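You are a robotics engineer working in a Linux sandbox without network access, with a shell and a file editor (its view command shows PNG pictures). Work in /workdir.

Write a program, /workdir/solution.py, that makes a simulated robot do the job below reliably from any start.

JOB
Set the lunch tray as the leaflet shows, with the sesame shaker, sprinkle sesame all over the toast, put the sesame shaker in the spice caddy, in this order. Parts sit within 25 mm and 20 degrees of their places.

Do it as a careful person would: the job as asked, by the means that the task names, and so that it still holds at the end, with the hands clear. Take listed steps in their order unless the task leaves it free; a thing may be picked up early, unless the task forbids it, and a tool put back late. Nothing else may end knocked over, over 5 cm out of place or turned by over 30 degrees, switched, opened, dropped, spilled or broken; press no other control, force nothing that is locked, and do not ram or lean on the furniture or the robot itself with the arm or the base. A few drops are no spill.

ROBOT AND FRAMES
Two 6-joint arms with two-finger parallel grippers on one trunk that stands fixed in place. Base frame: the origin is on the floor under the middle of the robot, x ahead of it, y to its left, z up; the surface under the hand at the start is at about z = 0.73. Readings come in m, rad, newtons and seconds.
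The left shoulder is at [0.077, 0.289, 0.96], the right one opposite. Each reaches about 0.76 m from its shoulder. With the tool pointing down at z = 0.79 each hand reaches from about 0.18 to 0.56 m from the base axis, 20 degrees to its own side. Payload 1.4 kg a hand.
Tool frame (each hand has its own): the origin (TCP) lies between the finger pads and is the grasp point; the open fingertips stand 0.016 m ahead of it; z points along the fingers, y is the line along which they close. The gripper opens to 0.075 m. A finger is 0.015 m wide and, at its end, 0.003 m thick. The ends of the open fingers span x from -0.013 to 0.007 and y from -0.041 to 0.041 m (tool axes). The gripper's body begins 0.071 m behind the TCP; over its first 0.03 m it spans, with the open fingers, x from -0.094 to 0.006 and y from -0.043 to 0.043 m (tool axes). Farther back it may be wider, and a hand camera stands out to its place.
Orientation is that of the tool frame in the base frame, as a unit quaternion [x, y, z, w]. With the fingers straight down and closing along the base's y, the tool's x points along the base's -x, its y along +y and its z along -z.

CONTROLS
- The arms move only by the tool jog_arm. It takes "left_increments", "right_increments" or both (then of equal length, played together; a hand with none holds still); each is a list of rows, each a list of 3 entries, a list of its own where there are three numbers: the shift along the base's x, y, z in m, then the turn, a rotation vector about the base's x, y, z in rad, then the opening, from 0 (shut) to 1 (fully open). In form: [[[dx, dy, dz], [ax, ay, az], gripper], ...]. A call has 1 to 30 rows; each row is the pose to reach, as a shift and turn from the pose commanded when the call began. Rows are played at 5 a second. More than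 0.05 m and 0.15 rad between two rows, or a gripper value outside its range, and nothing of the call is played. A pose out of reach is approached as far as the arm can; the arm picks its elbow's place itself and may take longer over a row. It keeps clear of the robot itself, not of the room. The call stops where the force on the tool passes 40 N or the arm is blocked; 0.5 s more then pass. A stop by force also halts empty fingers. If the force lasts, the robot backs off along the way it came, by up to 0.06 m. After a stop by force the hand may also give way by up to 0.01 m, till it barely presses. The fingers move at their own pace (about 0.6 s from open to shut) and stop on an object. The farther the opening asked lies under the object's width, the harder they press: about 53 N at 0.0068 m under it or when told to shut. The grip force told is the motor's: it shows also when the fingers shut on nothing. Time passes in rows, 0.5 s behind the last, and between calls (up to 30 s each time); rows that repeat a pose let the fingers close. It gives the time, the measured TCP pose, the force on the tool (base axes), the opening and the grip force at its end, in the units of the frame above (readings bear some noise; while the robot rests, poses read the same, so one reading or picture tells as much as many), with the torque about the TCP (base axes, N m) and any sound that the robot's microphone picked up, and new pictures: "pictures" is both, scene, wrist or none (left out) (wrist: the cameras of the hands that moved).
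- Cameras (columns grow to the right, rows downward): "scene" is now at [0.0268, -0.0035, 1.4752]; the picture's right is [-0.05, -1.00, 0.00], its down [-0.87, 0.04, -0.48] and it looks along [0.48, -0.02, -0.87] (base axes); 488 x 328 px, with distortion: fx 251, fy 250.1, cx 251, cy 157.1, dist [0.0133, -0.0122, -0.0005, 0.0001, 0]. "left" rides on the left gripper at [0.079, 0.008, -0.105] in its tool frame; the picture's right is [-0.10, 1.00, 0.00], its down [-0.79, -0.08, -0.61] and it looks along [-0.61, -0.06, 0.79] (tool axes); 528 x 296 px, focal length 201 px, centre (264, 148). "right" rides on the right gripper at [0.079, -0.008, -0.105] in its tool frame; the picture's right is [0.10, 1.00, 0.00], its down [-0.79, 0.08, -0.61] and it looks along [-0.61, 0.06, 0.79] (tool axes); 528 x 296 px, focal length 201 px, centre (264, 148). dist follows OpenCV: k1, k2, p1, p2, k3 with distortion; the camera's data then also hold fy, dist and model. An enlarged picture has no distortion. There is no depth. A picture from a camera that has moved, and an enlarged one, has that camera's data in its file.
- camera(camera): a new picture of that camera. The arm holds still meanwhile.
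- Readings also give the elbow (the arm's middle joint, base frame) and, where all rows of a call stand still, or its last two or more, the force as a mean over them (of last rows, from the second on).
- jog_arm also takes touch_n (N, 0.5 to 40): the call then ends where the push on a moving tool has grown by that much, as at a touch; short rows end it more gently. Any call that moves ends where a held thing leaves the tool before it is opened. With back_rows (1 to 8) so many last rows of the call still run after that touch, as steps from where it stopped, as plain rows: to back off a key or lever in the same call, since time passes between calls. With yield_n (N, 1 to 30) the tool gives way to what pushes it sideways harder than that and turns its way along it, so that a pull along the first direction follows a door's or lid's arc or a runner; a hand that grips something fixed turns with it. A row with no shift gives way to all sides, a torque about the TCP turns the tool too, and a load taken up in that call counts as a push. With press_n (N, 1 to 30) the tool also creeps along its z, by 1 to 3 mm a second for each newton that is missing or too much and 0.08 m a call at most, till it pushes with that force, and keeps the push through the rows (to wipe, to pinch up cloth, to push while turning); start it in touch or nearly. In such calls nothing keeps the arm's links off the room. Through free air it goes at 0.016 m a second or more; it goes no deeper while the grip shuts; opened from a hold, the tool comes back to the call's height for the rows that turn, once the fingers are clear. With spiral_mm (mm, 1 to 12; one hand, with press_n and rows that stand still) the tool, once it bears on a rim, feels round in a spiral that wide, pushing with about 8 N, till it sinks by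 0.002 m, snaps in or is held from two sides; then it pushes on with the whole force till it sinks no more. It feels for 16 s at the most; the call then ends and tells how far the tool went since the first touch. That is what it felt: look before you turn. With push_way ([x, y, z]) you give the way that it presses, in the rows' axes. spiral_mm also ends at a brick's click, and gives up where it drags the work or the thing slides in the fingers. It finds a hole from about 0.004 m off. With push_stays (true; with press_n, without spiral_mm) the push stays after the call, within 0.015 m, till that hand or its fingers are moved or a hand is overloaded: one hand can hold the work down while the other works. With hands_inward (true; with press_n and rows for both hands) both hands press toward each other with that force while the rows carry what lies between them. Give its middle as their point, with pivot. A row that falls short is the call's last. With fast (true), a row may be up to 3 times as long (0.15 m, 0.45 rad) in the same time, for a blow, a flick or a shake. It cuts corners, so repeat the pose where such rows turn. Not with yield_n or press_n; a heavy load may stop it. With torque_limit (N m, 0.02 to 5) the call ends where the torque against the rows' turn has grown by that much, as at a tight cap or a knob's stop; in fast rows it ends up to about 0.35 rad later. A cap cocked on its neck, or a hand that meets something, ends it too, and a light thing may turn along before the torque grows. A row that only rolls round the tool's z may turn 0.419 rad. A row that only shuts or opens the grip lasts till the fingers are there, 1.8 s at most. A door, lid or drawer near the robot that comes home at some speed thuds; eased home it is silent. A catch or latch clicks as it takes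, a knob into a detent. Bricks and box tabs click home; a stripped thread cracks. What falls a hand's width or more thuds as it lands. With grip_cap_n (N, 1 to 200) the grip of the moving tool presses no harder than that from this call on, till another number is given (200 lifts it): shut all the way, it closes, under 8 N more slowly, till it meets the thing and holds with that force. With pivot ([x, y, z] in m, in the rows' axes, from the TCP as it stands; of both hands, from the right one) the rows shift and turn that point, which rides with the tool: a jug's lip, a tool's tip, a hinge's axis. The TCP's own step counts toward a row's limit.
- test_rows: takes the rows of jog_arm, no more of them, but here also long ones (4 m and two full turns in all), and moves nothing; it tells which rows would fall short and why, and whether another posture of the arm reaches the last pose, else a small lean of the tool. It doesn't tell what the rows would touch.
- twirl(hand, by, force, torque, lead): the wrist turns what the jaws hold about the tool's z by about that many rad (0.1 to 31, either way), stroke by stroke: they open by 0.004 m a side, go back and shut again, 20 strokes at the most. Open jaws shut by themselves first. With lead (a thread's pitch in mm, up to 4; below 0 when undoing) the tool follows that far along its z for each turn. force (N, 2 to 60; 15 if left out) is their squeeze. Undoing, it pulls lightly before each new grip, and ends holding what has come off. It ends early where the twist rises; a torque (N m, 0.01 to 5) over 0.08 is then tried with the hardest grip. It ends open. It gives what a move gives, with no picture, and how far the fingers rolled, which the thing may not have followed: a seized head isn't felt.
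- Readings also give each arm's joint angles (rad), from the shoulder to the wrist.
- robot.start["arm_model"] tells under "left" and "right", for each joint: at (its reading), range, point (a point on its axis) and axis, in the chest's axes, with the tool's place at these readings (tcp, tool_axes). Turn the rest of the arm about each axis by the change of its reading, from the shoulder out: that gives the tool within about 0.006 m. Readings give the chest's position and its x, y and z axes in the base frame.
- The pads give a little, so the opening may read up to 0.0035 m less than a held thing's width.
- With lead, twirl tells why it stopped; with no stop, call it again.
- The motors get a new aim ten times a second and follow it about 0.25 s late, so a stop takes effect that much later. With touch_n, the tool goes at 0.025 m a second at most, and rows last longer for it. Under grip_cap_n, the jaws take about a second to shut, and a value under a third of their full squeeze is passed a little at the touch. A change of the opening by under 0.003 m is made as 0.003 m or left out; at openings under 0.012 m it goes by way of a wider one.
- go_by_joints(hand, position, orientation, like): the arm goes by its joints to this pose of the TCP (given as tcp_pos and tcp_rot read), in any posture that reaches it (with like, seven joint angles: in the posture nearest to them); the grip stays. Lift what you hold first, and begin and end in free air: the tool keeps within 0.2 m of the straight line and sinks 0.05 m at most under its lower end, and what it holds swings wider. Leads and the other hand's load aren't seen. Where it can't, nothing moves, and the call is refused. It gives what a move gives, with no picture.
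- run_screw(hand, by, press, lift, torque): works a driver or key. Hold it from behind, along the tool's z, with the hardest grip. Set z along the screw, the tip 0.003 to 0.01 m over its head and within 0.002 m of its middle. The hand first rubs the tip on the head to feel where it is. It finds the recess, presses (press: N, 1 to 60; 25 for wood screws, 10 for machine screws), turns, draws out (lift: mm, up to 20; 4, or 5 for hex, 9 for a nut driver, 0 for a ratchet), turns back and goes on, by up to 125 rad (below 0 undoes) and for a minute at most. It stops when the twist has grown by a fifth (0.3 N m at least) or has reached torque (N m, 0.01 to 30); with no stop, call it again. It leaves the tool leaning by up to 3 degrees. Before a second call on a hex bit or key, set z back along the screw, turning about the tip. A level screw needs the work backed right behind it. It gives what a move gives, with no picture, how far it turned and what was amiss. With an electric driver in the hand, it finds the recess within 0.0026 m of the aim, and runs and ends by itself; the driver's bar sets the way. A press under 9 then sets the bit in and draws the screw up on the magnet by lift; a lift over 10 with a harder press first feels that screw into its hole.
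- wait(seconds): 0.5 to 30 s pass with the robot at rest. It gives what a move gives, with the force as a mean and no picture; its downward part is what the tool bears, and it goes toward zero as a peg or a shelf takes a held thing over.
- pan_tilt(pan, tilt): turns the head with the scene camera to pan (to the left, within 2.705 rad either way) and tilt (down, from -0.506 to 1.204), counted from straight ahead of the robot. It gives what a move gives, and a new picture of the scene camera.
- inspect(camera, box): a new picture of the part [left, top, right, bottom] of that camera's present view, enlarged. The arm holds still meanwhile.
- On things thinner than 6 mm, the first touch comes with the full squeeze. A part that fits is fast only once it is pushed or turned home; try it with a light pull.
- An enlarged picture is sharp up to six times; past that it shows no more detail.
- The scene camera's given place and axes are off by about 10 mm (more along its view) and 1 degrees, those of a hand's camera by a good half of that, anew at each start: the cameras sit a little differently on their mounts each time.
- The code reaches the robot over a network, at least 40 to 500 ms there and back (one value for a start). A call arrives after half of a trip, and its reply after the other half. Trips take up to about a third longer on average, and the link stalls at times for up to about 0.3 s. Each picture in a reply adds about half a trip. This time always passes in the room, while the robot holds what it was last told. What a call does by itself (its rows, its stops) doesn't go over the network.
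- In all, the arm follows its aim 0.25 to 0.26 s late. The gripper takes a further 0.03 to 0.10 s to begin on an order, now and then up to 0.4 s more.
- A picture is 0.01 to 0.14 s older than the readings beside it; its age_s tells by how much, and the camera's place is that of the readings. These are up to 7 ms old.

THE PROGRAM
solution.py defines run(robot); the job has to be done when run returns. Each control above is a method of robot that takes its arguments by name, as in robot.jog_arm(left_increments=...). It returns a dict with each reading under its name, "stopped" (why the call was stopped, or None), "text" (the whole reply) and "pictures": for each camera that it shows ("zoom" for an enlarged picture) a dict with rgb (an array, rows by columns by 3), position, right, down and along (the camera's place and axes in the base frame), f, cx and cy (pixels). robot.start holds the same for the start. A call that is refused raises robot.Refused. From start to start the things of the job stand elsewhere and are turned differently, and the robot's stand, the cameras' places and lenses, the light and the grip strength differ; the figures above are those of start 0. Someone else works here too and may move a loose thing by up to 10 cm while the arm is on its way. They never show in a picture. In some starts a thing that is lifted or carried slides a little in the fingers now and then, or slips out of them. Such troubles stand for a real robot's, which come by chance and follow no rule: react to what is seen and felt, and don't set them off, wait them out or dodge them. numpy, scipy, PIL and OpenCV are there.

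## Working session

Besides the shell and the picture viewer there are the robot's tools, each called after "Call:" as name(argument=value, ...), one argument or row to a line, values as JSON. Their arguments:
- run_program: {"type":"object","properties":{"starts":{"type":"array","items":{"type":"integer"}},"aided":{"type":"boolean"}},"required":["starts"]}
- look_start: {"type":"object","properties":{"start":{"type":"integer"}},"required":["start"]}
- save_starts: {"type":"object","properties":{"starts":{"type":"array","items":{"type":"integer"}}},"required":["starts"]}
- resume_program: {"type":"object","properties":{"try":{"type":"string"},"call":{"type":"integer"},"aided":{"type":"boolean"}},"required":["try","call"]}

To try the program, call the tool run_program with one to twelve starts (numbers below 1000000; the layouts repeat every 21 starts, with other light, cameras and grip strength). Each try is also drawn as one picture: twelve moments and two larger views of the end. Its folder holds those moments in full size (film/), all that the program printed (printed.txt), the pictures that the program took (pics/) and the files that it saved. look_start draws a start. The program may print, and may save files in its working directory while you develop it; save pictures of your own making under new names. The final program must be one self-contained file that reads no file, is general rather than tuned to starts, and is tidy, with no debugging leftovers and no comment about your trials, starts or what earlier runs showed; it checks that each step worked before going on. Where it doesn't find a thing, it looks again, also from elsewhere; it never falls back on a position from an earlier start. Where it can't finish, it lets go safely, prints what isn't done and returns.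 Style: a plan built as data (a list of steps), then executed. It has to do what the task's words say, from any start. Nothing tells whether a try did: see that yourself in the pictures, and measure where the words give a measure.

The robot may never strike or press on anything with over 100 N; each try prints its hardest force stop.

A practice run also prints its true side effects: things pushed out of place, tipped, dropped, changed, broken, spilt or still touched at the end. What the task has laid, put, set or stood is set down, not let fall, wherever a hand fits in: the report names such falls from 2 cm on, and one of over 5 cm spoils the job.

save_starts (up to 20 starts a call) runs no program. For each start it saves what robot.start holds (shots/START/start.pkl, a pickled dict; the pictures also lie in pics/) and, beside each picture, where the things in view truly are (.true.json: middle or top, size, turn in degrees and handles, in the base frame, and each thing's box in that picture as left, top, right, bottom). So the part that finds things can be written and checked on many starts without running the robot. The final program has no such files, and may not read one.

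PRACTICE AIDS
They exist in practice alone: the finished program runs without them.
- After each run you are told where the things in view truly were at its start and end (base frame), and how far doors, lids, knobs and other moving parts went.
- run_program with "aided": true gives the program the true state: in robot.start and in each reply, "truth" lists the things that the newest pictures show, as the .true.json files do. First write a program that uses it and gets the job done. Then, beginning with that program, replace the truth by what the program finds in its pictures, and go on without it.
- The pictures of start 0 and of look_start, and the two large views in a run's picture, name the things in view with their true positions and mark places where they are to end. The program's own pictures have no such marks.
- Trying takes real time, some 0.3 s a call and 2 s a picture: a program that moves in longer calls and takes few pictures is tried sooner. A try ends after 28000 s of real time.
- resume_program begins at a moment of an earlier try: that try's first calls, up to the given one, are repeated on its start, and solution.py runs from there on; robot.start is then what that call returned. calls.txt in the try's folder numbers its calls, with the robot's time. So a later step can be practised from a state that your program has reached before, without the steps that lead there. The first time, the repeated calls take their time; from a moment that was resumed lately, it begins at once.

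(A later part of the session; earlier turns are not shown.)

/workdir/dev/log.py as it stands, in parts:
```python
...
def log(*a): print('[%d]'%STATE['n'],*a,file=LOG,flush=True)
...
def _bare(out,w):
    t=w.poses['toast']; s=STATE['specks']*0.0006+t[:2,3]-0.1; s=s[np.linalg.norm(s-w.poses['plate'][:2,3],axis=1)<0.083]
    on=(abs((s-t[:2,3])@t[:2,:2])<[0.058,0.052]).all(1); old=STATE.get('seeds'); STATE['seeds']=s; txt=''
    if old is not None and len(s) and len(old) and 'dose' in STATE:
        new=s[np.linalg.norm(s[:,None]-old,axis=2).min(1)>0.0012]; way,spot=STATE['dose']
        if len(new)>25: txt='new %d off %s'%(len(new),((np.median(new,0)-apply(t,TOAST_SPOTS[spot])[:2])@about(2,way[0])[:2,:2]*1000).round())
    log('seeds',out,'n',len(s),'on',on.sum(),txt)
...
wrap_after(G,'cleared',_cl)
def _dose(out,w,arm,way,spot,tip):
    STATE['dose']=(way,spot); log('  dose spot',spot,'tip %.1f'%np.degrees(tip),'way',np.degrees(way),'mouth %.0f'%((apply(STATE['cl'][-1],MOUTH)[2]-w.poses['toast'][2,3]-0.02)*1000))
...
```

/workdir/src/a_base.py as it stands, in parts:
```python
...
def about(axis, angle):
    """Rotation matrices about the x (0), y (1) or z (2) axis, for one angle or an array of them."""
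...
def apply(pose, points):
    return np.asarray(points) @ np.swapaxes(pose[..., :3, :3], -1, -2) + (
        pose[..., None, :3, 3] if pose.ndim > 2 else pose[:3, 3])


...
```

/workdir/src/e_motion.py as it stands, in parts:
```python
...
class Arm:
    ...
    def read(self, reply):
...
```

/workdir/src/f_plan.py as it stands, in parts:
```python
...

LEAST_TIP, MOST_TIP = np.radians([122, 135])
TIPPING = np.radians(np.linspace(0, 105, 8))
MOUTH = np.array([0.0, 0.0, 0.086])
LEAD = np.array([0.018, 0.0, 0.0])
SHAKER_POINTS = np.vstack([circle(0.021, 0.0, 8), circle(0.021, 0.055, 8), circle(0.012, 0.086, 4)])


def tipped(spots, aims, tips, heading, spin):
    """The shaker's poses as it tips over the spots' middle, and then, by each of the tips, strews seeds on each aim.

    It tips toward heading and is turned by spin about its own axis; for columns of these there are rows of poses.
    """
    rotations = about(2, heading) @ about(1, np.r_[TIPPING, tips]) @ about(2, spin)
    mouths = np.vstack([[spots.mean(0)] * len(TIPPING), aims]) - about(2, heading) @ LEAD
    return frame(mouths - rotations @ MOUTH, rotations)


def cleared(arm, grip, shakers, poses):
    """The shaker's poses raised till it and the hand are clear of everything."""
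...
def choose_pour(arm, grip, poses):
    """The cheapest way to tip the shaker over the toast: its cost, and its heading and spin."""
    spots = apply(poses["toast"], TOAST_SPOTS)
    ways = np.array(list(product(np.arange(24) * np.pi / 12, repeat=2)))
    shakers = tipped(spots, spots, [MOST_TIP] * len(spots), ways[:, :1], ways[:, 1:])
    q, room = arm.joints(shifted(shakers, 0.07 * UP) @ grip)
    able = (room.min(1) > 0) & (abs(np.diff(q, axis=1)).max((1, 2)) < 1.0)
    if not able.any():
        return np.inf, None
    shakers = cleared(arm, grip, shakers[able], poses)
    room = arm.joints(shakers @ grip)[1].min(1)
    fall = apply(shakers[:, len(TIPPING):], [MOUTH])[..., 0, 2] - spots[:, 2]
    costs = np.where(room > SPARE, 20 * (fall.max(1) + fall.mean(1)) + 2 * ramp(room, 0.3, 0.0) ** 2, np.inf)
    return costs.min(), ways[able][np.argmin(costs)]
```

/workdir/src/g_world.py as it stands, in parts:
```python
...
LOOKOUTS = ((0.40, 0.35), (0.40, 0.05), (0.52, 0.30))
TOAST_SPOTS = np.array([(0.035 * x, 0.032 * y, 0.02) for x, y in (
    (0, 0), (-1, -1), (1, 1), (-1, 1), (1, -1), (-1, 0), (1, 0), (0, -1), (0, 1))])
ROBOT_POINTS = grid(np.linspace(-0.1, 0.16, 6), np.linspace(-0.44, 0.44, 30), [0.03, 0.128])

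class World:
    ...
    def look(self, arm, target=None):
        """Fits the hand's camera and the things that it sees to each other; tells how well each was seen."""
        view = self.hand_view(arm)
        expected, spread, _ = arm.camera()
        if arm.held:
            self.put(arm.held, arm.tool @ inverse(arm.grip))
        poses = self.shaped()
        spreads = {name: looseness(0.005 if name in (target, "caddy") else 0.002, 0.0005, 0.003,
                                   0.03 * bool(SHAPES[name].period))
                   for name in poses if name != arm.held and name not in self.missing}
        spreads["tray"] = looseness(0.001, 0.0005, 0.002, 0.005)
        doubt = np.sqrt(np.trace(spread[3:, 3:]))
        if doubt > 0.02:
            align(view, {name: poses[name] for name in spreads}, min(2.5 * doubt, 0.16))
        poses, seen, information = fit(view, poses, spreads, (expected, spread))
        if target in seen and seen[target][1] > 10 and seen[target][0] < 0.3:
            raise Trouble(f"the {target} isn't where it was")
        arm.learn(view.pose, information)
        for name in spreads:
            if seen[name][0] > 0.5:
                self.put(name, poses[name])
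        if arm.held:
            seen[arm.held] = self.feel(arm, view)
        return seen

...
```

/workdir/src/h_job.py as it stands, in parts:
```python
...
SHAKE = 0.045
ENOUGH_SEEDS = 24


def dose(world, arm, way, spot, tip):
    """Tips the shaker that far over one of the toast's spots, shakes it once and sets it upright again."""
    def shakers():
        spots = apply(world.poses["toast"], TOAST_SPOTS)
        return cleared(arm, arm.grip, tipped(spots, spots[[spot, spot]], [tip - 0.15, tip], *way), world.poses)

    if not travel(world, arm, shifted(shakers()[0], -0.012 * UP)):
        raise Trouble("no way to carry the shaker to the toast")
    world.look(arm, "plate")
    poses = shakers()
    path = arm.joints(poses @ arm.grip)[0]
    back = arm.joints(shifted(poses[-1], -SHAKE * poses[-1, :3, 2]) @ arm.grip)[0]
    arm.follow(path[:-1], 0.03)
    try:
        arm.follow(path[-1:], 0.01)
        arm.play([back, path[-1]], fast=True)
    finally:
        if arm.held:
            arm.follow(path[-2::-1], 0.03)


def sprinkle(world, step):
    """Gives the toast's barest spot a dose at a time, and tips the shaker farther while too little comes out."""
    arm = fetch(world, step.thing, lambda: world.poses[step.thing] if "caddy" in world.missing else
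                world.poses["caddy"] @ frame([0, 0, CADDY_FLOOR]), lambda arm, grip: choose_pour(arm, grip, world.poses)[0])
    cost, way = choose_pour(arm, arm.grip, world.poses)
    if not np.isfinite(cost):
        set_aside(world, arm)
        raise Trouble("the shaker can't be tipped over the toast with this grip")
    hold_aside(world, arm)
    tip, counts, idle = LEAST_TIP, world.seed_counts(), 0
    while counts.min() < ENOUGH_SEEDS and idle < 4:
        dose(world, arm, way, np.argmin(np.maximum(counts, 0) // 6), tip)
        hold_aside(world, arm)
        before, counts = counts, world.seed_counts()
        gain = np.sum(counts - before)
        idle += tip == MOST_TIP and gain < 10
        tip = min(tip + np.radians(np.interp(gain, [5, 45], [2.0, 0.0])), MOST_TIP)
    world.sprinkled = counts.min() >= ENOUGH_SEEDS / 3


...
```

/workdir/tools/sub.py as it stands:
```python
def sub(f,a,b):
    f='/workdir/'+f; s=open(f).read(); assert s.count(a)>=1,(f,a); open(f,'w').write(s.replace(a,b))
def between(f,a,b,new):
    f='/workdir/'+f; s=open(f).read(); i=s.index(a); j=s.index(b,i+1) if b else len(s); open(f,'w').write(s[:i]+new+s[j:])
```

View /tmp/b.png

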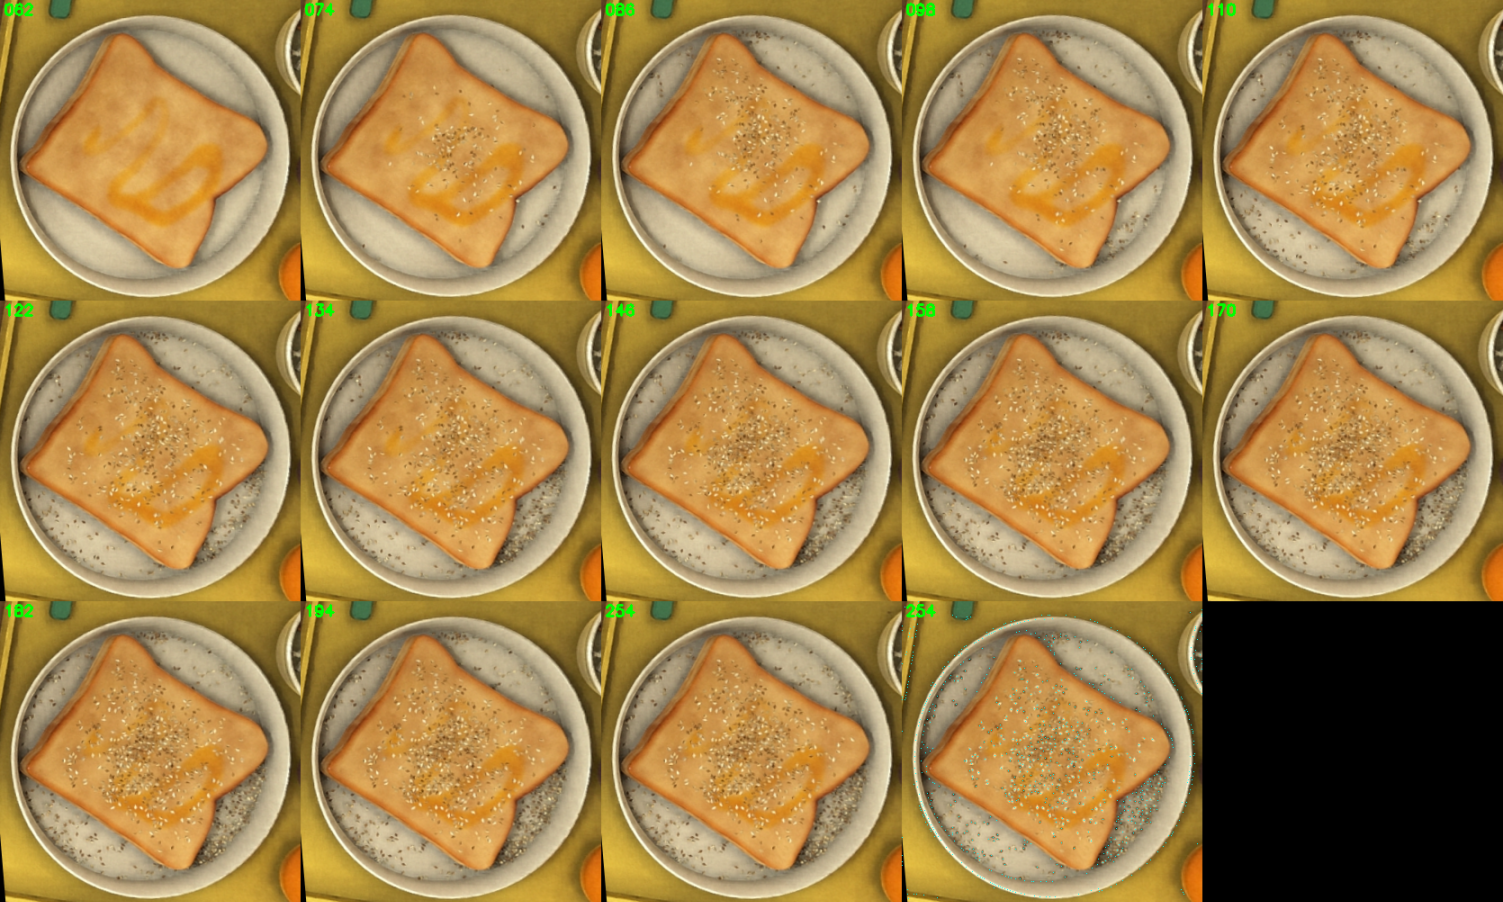

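View /tmp/a.png

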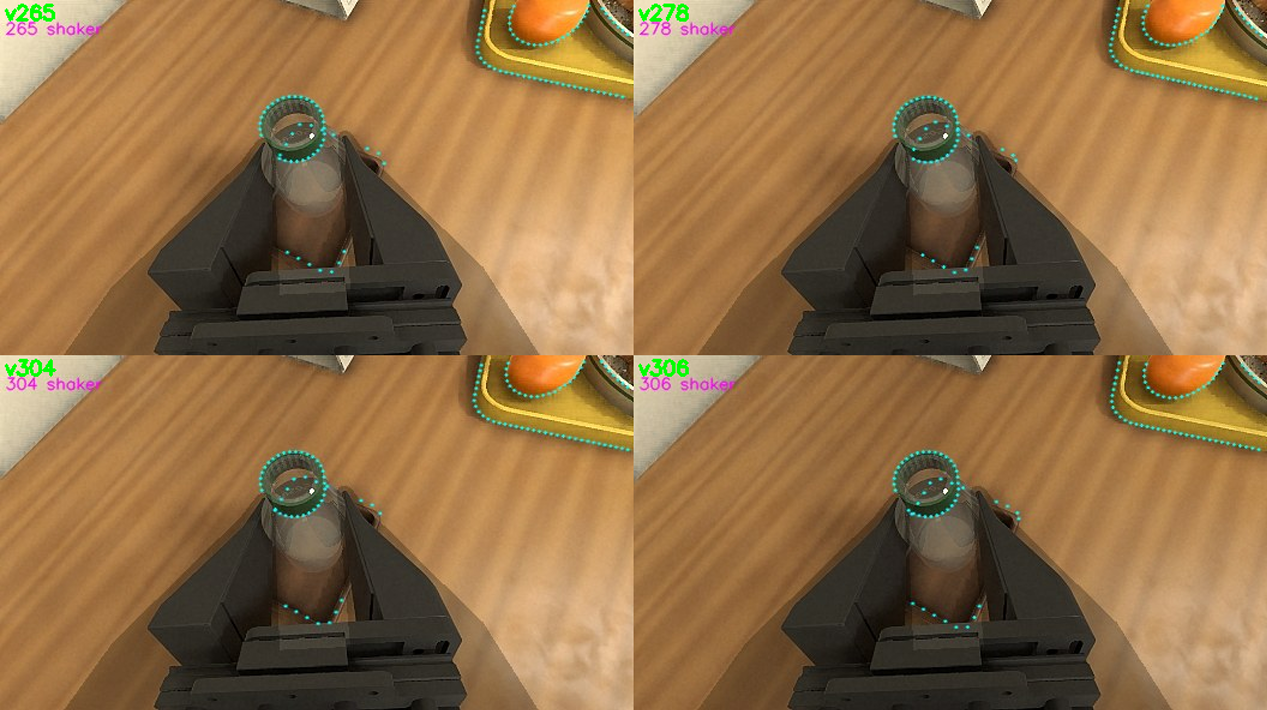

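```bash
cd /workdir; cat > /tmp/e.py <<'E'
exec(open('/workdir/tools/sub.py').read())
sub('src/f_plan.py','np.radians([122, 135])','np.radians([118, 132])')
sub('src/f_plan.py','LEAD = np.array([0.018,','LEAD = np.array([0.015,')
sub('src/f_plan.py','''def tipped(spots, aims, tips, heading, spin):
    """The shaker's poses as it tips over the spots' middle, and then, by each of the tips, strews seeds on each aim.
''','''def tipped(toast, spots, tips, heading, spin):
    """The shaker's poses as it tips over the toast's middle, and then, by each of the tips, strews seeds on each spot.
''')
sub('src/f_plan.py','''    mouths = np.vstack([[spots.mean(0)] * len(TIPPING), aims]) - about(2, heading) @ LEAD
''','''    aims = np.vstack([TOAST_SPOTS[[0] * len(TIPPING)], spots * [INWARD, INWARD, 1]])
    mouths = apply(toast, aims) - about(2, heading) @ LEAD
''')
sub('src/f_plan.py','''SHAKER_POINTS =''','''INWARD = 0.72  # seeds bounce, so the aim lies nearer to the toast's middle than the spot does
TOAST_SPOTS = np.array([(0.035 * x, 0.032 * y, 0.02) for x, y in (
    (0, 0), (-1, -1), (1, 1), (-1, 1), (1, -1), (-1, 0), (1, 0), (0, -1), (0, 1))])
SHAKER_POINTS =''')
between('src/g_world.py','TOAST_SPOTS =','ROBOT_POINTS =','')
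sub('src/f_plan.py','''    spots = apply(poses["toast"], TOAST_SPOTS)
    ways''','''    ways''')
sub('src/f_plan.py','tipped(spots, spots, [MOST_TIP] * len(spots), ways','tipped(poses["toast"], TOAST_SPOTS, [MOST_TIP] * len(TOAST_SPOTS), ways')
sub('src/f_plan.py','[..., 0, 2] - spots[:, 2]','[..., 0, 2] - apply(poses["toast"], TOAST_SPOTS)[:, 2]')
sub('src/h_job.py','''        spots = apply(world.poses["toast"], TOAST_SPOTS)
        return cleared(arm, arm.grip, tipped(spots, spots[[spot, spot]], [tip - 0.15, tip], *way), world.poses)''','''        return cleared(arm, arm.grip, tipped(world.poses["toast"], TOAST_SPOTS[[spot, spot]], [tip - 0.15, tip], *way),
                       world.poses)''')
sub('src/h_job.py','''def dose(world, arm, way, spot, tip):
    """Tips the shaker that far over one of the toast's spots, shakes it once and''','''def dose(world, arm, way, spot, tip, shakes):
    """Tips the shaker that far over one of the toast's spots, shakes it and''')
sub('src/h_job.py','[back, path[-1]], fast','[back, path[-1]] * shakes, fast')
sub('src/h_job.py','ENOUGH_SEEDS = 24','ENOUGH_SEEDS = 16')
sub('src/h_job.py','np.argmin(np.maximum(counts, 0) // 6), tip)','1 + np.argmin(counts[1:]) if counts[0] >= counts.min() + 3 or counts.max() < 5 else 0, tip, 1 + idle)')
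sub('src/h_job.py','1 + np.argmin(counts[1:]) if counts[0] >= counts.min() + 3 or counts.max() < 5 else 0','np.argmin(counts + [8, 0, 0, 0, 0, 4, 4, 4, 4])')
sub('src/h_job.py','np.interp(gain, [5, 45], [2.0, 0.0])','np.interp(gain, [5, 35], [2.0, 0.0])')
sub('src/g_world.py','seen[target][0] < 0.3:','seen[target][0] < (0.15 if arm.held else 0.3):')
sub('dev/log.py','def _dose(out,w,arm,way,spot,tip):','def _dose(out,w,arm,way,spot,tip,shakes):')
sub('dev/log.py','apply(t,TOAST_SPOTS[spot])[:2]','apply(t,TOAST_SPOTS[spot]*INWARD)[:2]')
E
python /tmp/e.py;  tools/build.sh dev/log.py; python -c "import solution"; rm -f log.txt; cat > tools/sum.sh <<'E'
#!/bin/bash
# summary of runs: tools/sum.sh 040
for d in /workdir/runs/$1_start*; do echo "== ${d##*/}"; grep -E "TROUBLE|RELAY|MOVED|FINAL|END|scan missing \{|  ! |ENTER" $d/log.txt | cut -c1-170 | awk '{k=$2 $3 $4 $5 $6 $7; if (c[k]++<2) print}' | head -${2:-14}; grep seeds $d/log.txt | tail -1 | cut -c1-90; echo "doses $(grep -c dose $d/log.txt) $(grep dose $d/log.txt | tail -1 | cut -c1-80)"; done
E
chmod +x tools/sum.sh
```

```text
1803 solution.py
```

Call:
run_program(
  starts=[1,2,3,4],
  aided=true,
)

```text
start 1: the program ran to its end; ended at 1632 s after 728 calls; force stops 0; side effects: none; picture: runs/040_start1/film.png
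truly, at the start (base frame, m): lunch tray middle [0.356, 0.016, 0.738], turned 91.0 degrees; toast plate middle [0.295, 0.332, 0.74], turned -84.0 degrees; goulash bowl middle [0.277, -0.272, 0.758], turned 10.0 degrees; sprout salad dish middle [0.424, -0.232, 0.747], turned -94.0 degrees; small milk pack middle [0.283, -0.538, 0.766], turned -42.0 degrees; mandarin middle [0.266, -0.457, 0.75], turned 178.0 degrees; grape jelly cup middle [0.625, -0.389, 0.747], turned 27.0 degrees; school spoon middle [0.463, -0.371, 0.746], turned -95.0 degrees; drinking straw middle [0.603, -0.226, 0.797], turned -68.0 degrees; sesame shaker middle [0.517, 0.245, 0.773], turned -145.0 degrees; honey toast middle [0.296, 0.332, 0.743]; caddy top [0.478, 0.384, 0.735], turned -67.0 degrees; spice caddy middle [0.478, 0.384, 0.741], turned -67.0 degrees; spoon rest middle [0.463, -0.364, 0.736], turned -95.0 degrees; school lunch leaflet middle [0.71, 0.065, 0.863], turned -81.0 degrees; straw holder middle [0.603, -0.226, 0.747], turned -68.0 degrees
truly, at the end (base frame, m): lunch tray middle [0.356, 0.016, 0.738], turned 91.0 degrees; toast plate middle [0.322, 0.088, 0.744], turned -82.0 degrees; goulash bowl middle [0.334, -0.089, 0.762], turned 8.0 degrees; sprout salad dish middle [0.438, -0.005, 0.751], turned -96.0 degrees; small milk pack middle [0.448, -0.117, 0.77], turned 1.0 degrees; mandarin middle [0.456, 0.148, 0.754], turned 174.0 degrees; grape jelly cup middle [0.453, 0.081, 0.751], turned 88.0 degrees; school spoon middle [0.252, -0.077, 0.738], turned -89.0 degrees; drinking straw middle [0.448, -0.117, 0.799], turned -75.0 degrees; sesame shaker middle [0.4, 0.153, 0.771], turned 129.0 degrees; honey toast middle [0.323, 0.087, 0.747]; caddy top [0.478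, 0.384, 0.735], turned -67.0 degrees
Trouble: the shaker slipped out of the fingers
Trouble: the shaker isn't found
Trouble: the shaker isn't where it was
Trouble: the shaker isn't where it was
Trouble: the shaker isn't where it was
Trouble: the shaker isn't where it was
Trouble: the shaker isn't where it was
Trouble: the shaker isn't found
Trouble: the shaker isn't where it was
Trouble: the shaker isn't where it was
Trouble: the shaker isn't found
Trouble: the left arm was stopped: out of reach
Not done: sprinkle shaker, toast
Not done: set_thing shaker, caddy

start 2: the program ran to its end; ended at 2103 s after 1131 calls; force stops 0; side effects: ln fruit on the floor; picture: runs/040_start2/film.png
truly, at the start (base frame, m): lunch tray middle [0.376, -0.103, 0.738], turned -92.0 degrees; toast plate middle [0.321, 0.273, 0.74], turned -90.0 degrees; goulash bowl middle [0.268, -0.386, 0.758], turned -12.0 degrees; sprout salad dish middle [0.404, -0.391, 0.747], turned -92.0 degrees; small milk pack middle [0.406, -0.497, 0.766], turned -64.0 degrees; mandarin middle [0.375, -0.59, 0.75], turned -21.0 degrees; grape jelly cup middle [0.59, -0.416, 0.747], turned 43.0 degrees; school spoon middle [0.503, -0.443, 0.746], turned -100.0 degrees; drinking straw middle [0.579, -0.337, 0.797], turned -78.0 degrees; sesame shaker middle [0.527, 0.173, 0.773], turned 4.0 degrees; honey toast middle [0.321, 0.273, 0.743]; caddy top [0.538, 0.283, 0.735], turned -99.0 degrees; spoon rest middle [0.504, -0.435, 0.736], turned -100.0 degrees; straw holder middle [0.579, -0.337, 0.747], turned -78.0 degrees; spice caddy middle [0.538, 0.283, 0.741], turned -99.0 degrees
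truly, at the end (base frame, m): lunch tray middle [0.354, 0.202, 0.738], turned -82.0 degrees; toast plate middle [0.31, 0.267, 0.744], turned -24.0 degrees; goulash bowl middle [0.342, 0.094, 0.762], turned 1.0 degrees; sprout salad dish middle [0.439, 0.188, 0.751], turned -32.0 degrees; small milk pack middle [0.476, 0.084, 0.77], turned -88.0 degrees; grape jelly cup middle [0.444, 0.275, 0.751], turned -19.0 degrees; school spoon middle [0.258, 0.092, 0.738], turned -80.0 degrees; drinking straw middle [0.476, 0.085, 0.799], turned -112.0 degrees; sesame shaker middle [0.538, 0.285, 0.778], turned 11.0 degrees; honey toast middle [0.312, 0.268, 0.747]; caddy top [0.542, 0.283, 0.735], turned -95.0 degrees
Trouble: the fingers didn't close on the salad
Trouble: the shaker can't be tipped over the toast with this grip
Trouble: the plate isn't where it was
Trouble: the right arm was stopped: out of reach
Trouble: the plate isn't where it was
Trouble: a move was refused: row 1 steps farther than a row can; nothing moved
Trouble: the fingers didn't close on the spoon
Trouble: the right arm was stopped: out of reach
Trouble: the right arm was stopped: out of reach
Trouble: the spoon slipped out of the fingers
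Trouble: the mandarin slipped out of the fingers
Trouble: no grip for the mandarin
Trouble: no grip for the mandarin
Trouble: no grip for the mandarin
Trouble: no grip for the mandarin
Not done: set_thing mandarin, tray

start 3: the program ran to its end; ended at 839 s after 443 calls; force stops 0; side effects: none; picture: runs/040_start3/film.png
truly, at the start (base frame, m): lunch tray middle [0.423, 0.075, 0.738], turned -5.0 degrees; toast plate middle [0.352, 0.397, 0.74], turned -77.0 degrees; goulash bowl middle [0.309, -0.256, 0.758], turned -57.0 degrees; sprout salad dish middle [0.478, -0.189, 0.747], turned -101.0 degrees; small milk pack middle [0.619, -0.283, 0.766], turned -35.0 degrees; mandarin middle [0.467, -0.295, 0.75], turned 15.0 degrees; grape jelly cup middle [0.491, -0.495, 0.747], turned -176.0 degrees; school spoon middle [0.543, -0.364, 0.746], turned -89.0 degrees; drinking straw middle [0.575, -0.201, 0.797], turned -86.0 degrees; sesame shaker middle [0.528, 0.283, 0.773], turned -30.0 degrees; honey toast middle [0.352, 0.396, 0.743]; caddy top [0.586, 0.422, 0.735], turned -84.0 degrees; spoon rest middle [0.543, -0.356, 0.736], turned -89.0 degrees
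truly, at the end (base frame, m): lunch tray middle [0.423, 0.075, 0.738], turned -5.0 degrees; toast plate middle [0.497, 0.101, 0.744], turned -61.0 degrees; goulash bowl middle [0.319, 0.109, 0.762], turned -59.0 degrees; sprout salad dish middle [0.391, -0.003, 0.751], turned -111.0 degrees; small milk pack middle [0.28, -0.002, 0.77], turned -4.0 degrees; mandarin middle [0.549, -0.029, 0.754], turned 10.0 degrees; grape jelly cup middle [0.475, -0.028, 0.751], turned 179.0 degrees; school spoon middle [0.342, 0.188, 0.738], turned 176.0 degrees; drinking straw middle [0.281, -0.002, 0.799], turned -94.0 degrees; sesame shaker middle [0.589, 0.417, 0.778], turned -27.0 degrees; honey toast middle [0.495, 0.098, 0.747]; caddy top [0.586, 0.422, 0.735], turned -84.0 degrees
Trouble: no way to carry the shaker to the toast
Trouble: no way to carry the shaker to the toast
Trouble: no way to carry the shaker to the toast
Trouble: no way to carry the shaker to the toast
Trouble: no way to carry the shaker to the toast
Trouble: no way to carry the shaker to the toast
Not done: sprinkle shaker, toast

start 4: the program ran to its end; ended at 1524 s after 700 calls; force stops 0; side effects: ln fruit on the floor; picture: runs/040_start4/film.png
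truly, at the start (base frame, m): lunch tray middle [0.389, -0.055, 0.738], turned -88.0 degrees; toast plate middle [0.355, 0.279, 0.74], turned -99.0 degrees; goulash bowl middle [0.324, -0.332, 0.758], turned -69.0 degrees; sprout salad dish middle [0.461, -0.328, 0.747], turned -88.0 degrees; small milk pack middle [0.447, -0.452, 0.766], turned 172.0 degrees; mandarin middle [0.352, -0.597, 0.75], turned 27.0 degrees; grape jelly cup middle [0.609, -0.509, 0.747], turned -65.0 degrees; school spoon middle [0.528, -0.474, 0.746], turned -100.0 degrees; drinking straw middle [0.546, -0.314, 0.797], turned -84.0 degrees; sesame shaker middle [0.599, 0.219, 0.773], turned 116.0 degrees; honey toast middle [0.356, 0.279, 0.743]; caddy top [0.605, 0.329, 0.735], turned -66.0 degrees; spoon rest middle [0.529, -0.466, 0.736], turned -100.0 degrees; straw holder middle [0.545, -0.314, 0.747], turned -84.0 degrees
truly, at the end (base frame, m): lunch tray middle [0.389, -0.055, 0.738], turned -88.0 degrees; toast plate middle [0.353, 0.013, 0.744], turned -106.0 degrees; goulash bowl middle [0.367, -0.16, 0.762], turned -66.0 degrees; sprout salad dish middle [0.471, -0.076, 0.751], turned -85.0 degrees; small milk pack middle [0.483, -0.184, 0.77], turned -178.0 degrees; grape jelly cup middle [0.488, 0.013, 0.751], turned -63.0 degrees; school spoon middle [0.286, -0.145, 0.738], turned -88.0 degrees; drinking straw middle [0.483, -0.185, 0.799], turned -88.0 degrees; sesame shaker middle [0.604, 0.328, 0.778], turned 171.0 degrees; honey toast middle [0.354, 0.012, 0.747]; caddy top [0.605, 0.329, 0.735], turned -66.0 degrees
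Trouble: the mandarin slipped out of the fingers
Trouble: the mandarin isn't found
Trouble: the mandarin isn't found
Trouble: the mandarin isn't found
Trouble: the mandarin isn't found
Trouble: the mandarin isn't found
Not done: set_thing mandarin, tray
```

```bash
cd /workdir; tools/sum.sh 040
```

```text
== 040_start1
[201] ENTER 0.0018
[447]   ! jog_arm stopped in row 15 (left hand): the held thing left the tool; the commanded pose is now the measured one stopped in row 15 (left hand): the held thing le
[447] TROUBLE the shaker slipped out of the fingers
[456] scan missing {'shaker'} tra0.64 lea1.00 pla0.84 toa0.75 bow0.78 mil0.66 jel0.86 man0.89 sal0.96 spo1.00 sha0.23 cad0.87
[459] scan missing {'shaker'} sha0.03
[463] scan missing {'shaker'} sha0.23
[468] scan missing {'shaker'} sha0.25
[474] scan missing {'shaker'} sha0.20
[479] scan missing {'shaker'} sha0.07
[483] scan missing {'shaker'} sha0.02
[484] TROUBLE the shaker isn't found
[490] scan missing {'shaker'} tra0.65 lea1.00 pla0.84 toa0.75 bow0.76 mil0.63 jel0.86 man0.90 sal0.96 spo1.00 sha0.24 cad0.88
[493] scan missing {'shaker'} sha0.02
[497] scan missing {'shaker'} sha0.24
[437] seeds [16  9 12 11 10 18 22 13 16] n 389 on 209 new 138 off [-2. 13.]
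doses 6 [432]   dose spot 3 tip 123.9 way [225.  15.] mouth 146
== 040_start2
[30]   MOVED toast plate [321. 273. 740.] -> [327. 272. 740.] tilt 0 yaw -90.0 -93.0
[100]   MOVED sprout salad dish [ 404. -391.  747.] -> [ 415. -392.  762.] tilt 34 yaw -92.0 -91.0
[101]   MOVED sprout salad dish [ 415. -392.  762.] -> [ 409. -392.  764.] tilt 39 yaw -91.0 -92.0
[102]   MOVED sprout salad dish [ 409. -392.  764.] -> [ 417. -392.  763.] tilt 35 yaw -92.0 -92.0
[102] TROUBLE the fingers didn't close on the salad
[103]   MOVED sprout salad dish [ 417. -392.  763.] -> [ 429. -392.  747.] tilt 0 yaw -92.0 -78.0
[201]   MOVED straw holder [ 579. -337.  747.] -> [ 587. -336.  747.] tilt 0 yaw -78.0 -78.0
[224] ENTER 0.0006
[380] TROUBLE the shaker can't be tipped over the toast with this grip
[407]   MOVED toast plate [351. -30. 744.] -> [351. -48. 744.] tilt 0 yaw -92.0 -94.0
[408] TROUBLE the plate isn't where it was
[442]   MOVED toast plate [351. -48. 744.] -> [358. -46. 745.] tilt 1 yaw -94.0 -89.0
[442]   MOVED sprout salad dish [ 457. -128.  751.] -> [ 467. -133.  751.] tilt 0 yaw -76.0 -80.0
[451]   ! jog_arm None right hand out of reach, approached as far as the arm can: row 8 (row 8: the arm would meet the other arm; short by 0.02 m and 0.017 rad)
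[1105] seeds [28 24 28 18 27 19 28 42 70] n 591 on 375 new 169 off [-17.  -2.]
doses 10 [1101]   dose spot 2 tip 124.8 way [75. 15.] mouth 61
== 040_start3
[25]   MOVED toast plate [352. 397. 740.] -> [361. 403. 740.] tilt 0 yaw -77.0 -70.0
[103]   MOVED sprout salad dish [ 478. -189.  747.] -> [ 483. -190.  749.] tilt 3 yaw -101.0 -108.0
[191] ENTER 0.0006
[267] RELAY [ 420. -180.  730.]
[312]   MOVED school spoon [ 410. -164.  734.] -> [ 404. -161.  734.] tilt 2 yaw -118.0 -117.0
[362] TROUBLE no way to carry the shaker to the toast
[373] TROUBLE no way to carry the shaker to the toast
[443] END cpu 39
[443] FINAL pla[ 1 -1] bow[1 0] sal[ 0 -2] mil[1 0] man[-1 -4] jel[ 1 -1] spo[5 1]
[417] seeds [0 0 0 0 0 0 0 0 0] n 48 on 7 
doses 0 
== 040_start4
[233] ENTER 0.0018
[261]   ! jog_arm stopped in row 19 (right hand): the held thing left the tool; the commanded pose is now the measured one stopped in row 19 (right hand): the held thing 
[261] TROUBLE the mandarin slipped out of the fingers
[269] scan missing {'mandarin'} tra0.76 lea1.00 pla0.92 toa0.73 bow0.75 mil0.67 jel0.86 man0.37 sal0.95 spo1.00 sha0.64 cad0.83
[272] scan missing {'mandarin'} man0.00
[276] scan missing {'mandarin'} man0.00
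[281] scan missing {'mandarin'} man0.06
[287] scan missing {'mandarin'} man0.01
[292] scan missing {'mandarin'} man0.01
[297] TROUBLE the mandarin isn't found
[303] scan missing {'mandarin'} tra0.74 lea1.00 pla0.92 toa0.73 bow0.73 mil0.72 jel0.86 man0.37 sal0.93 spo1.00 sha0.64 cad0.83
[315] scan missing {'mandarin'} man0.07
[326] scan missing {'mandarin'} man0.02
[331] TROUBLE the mandarin isn't found
[674] seeds [27 22 16 25 17 40 40 26 24] n 445 on 340 new 119 off [-12.   3.]
doses 12 [671]   dose spot 1 tip 131.3 way [ 45. 330.] mouth 75
```

```bash
cd /workdir; ls; wc -l src/*.py
```

```text
__pycache__
dev
pics
runs
shots
solution.py
src
src_v1
start0
tools
  130 src/a_base.py
  167 src/b_things.py
  266 src/c_vision.py
   89 src/d_arm.py
  159 src/e_motion.py
  318 src/f_plan.py
  206 src/g_world.py
  348 src/h_job.py
 1683 total
```

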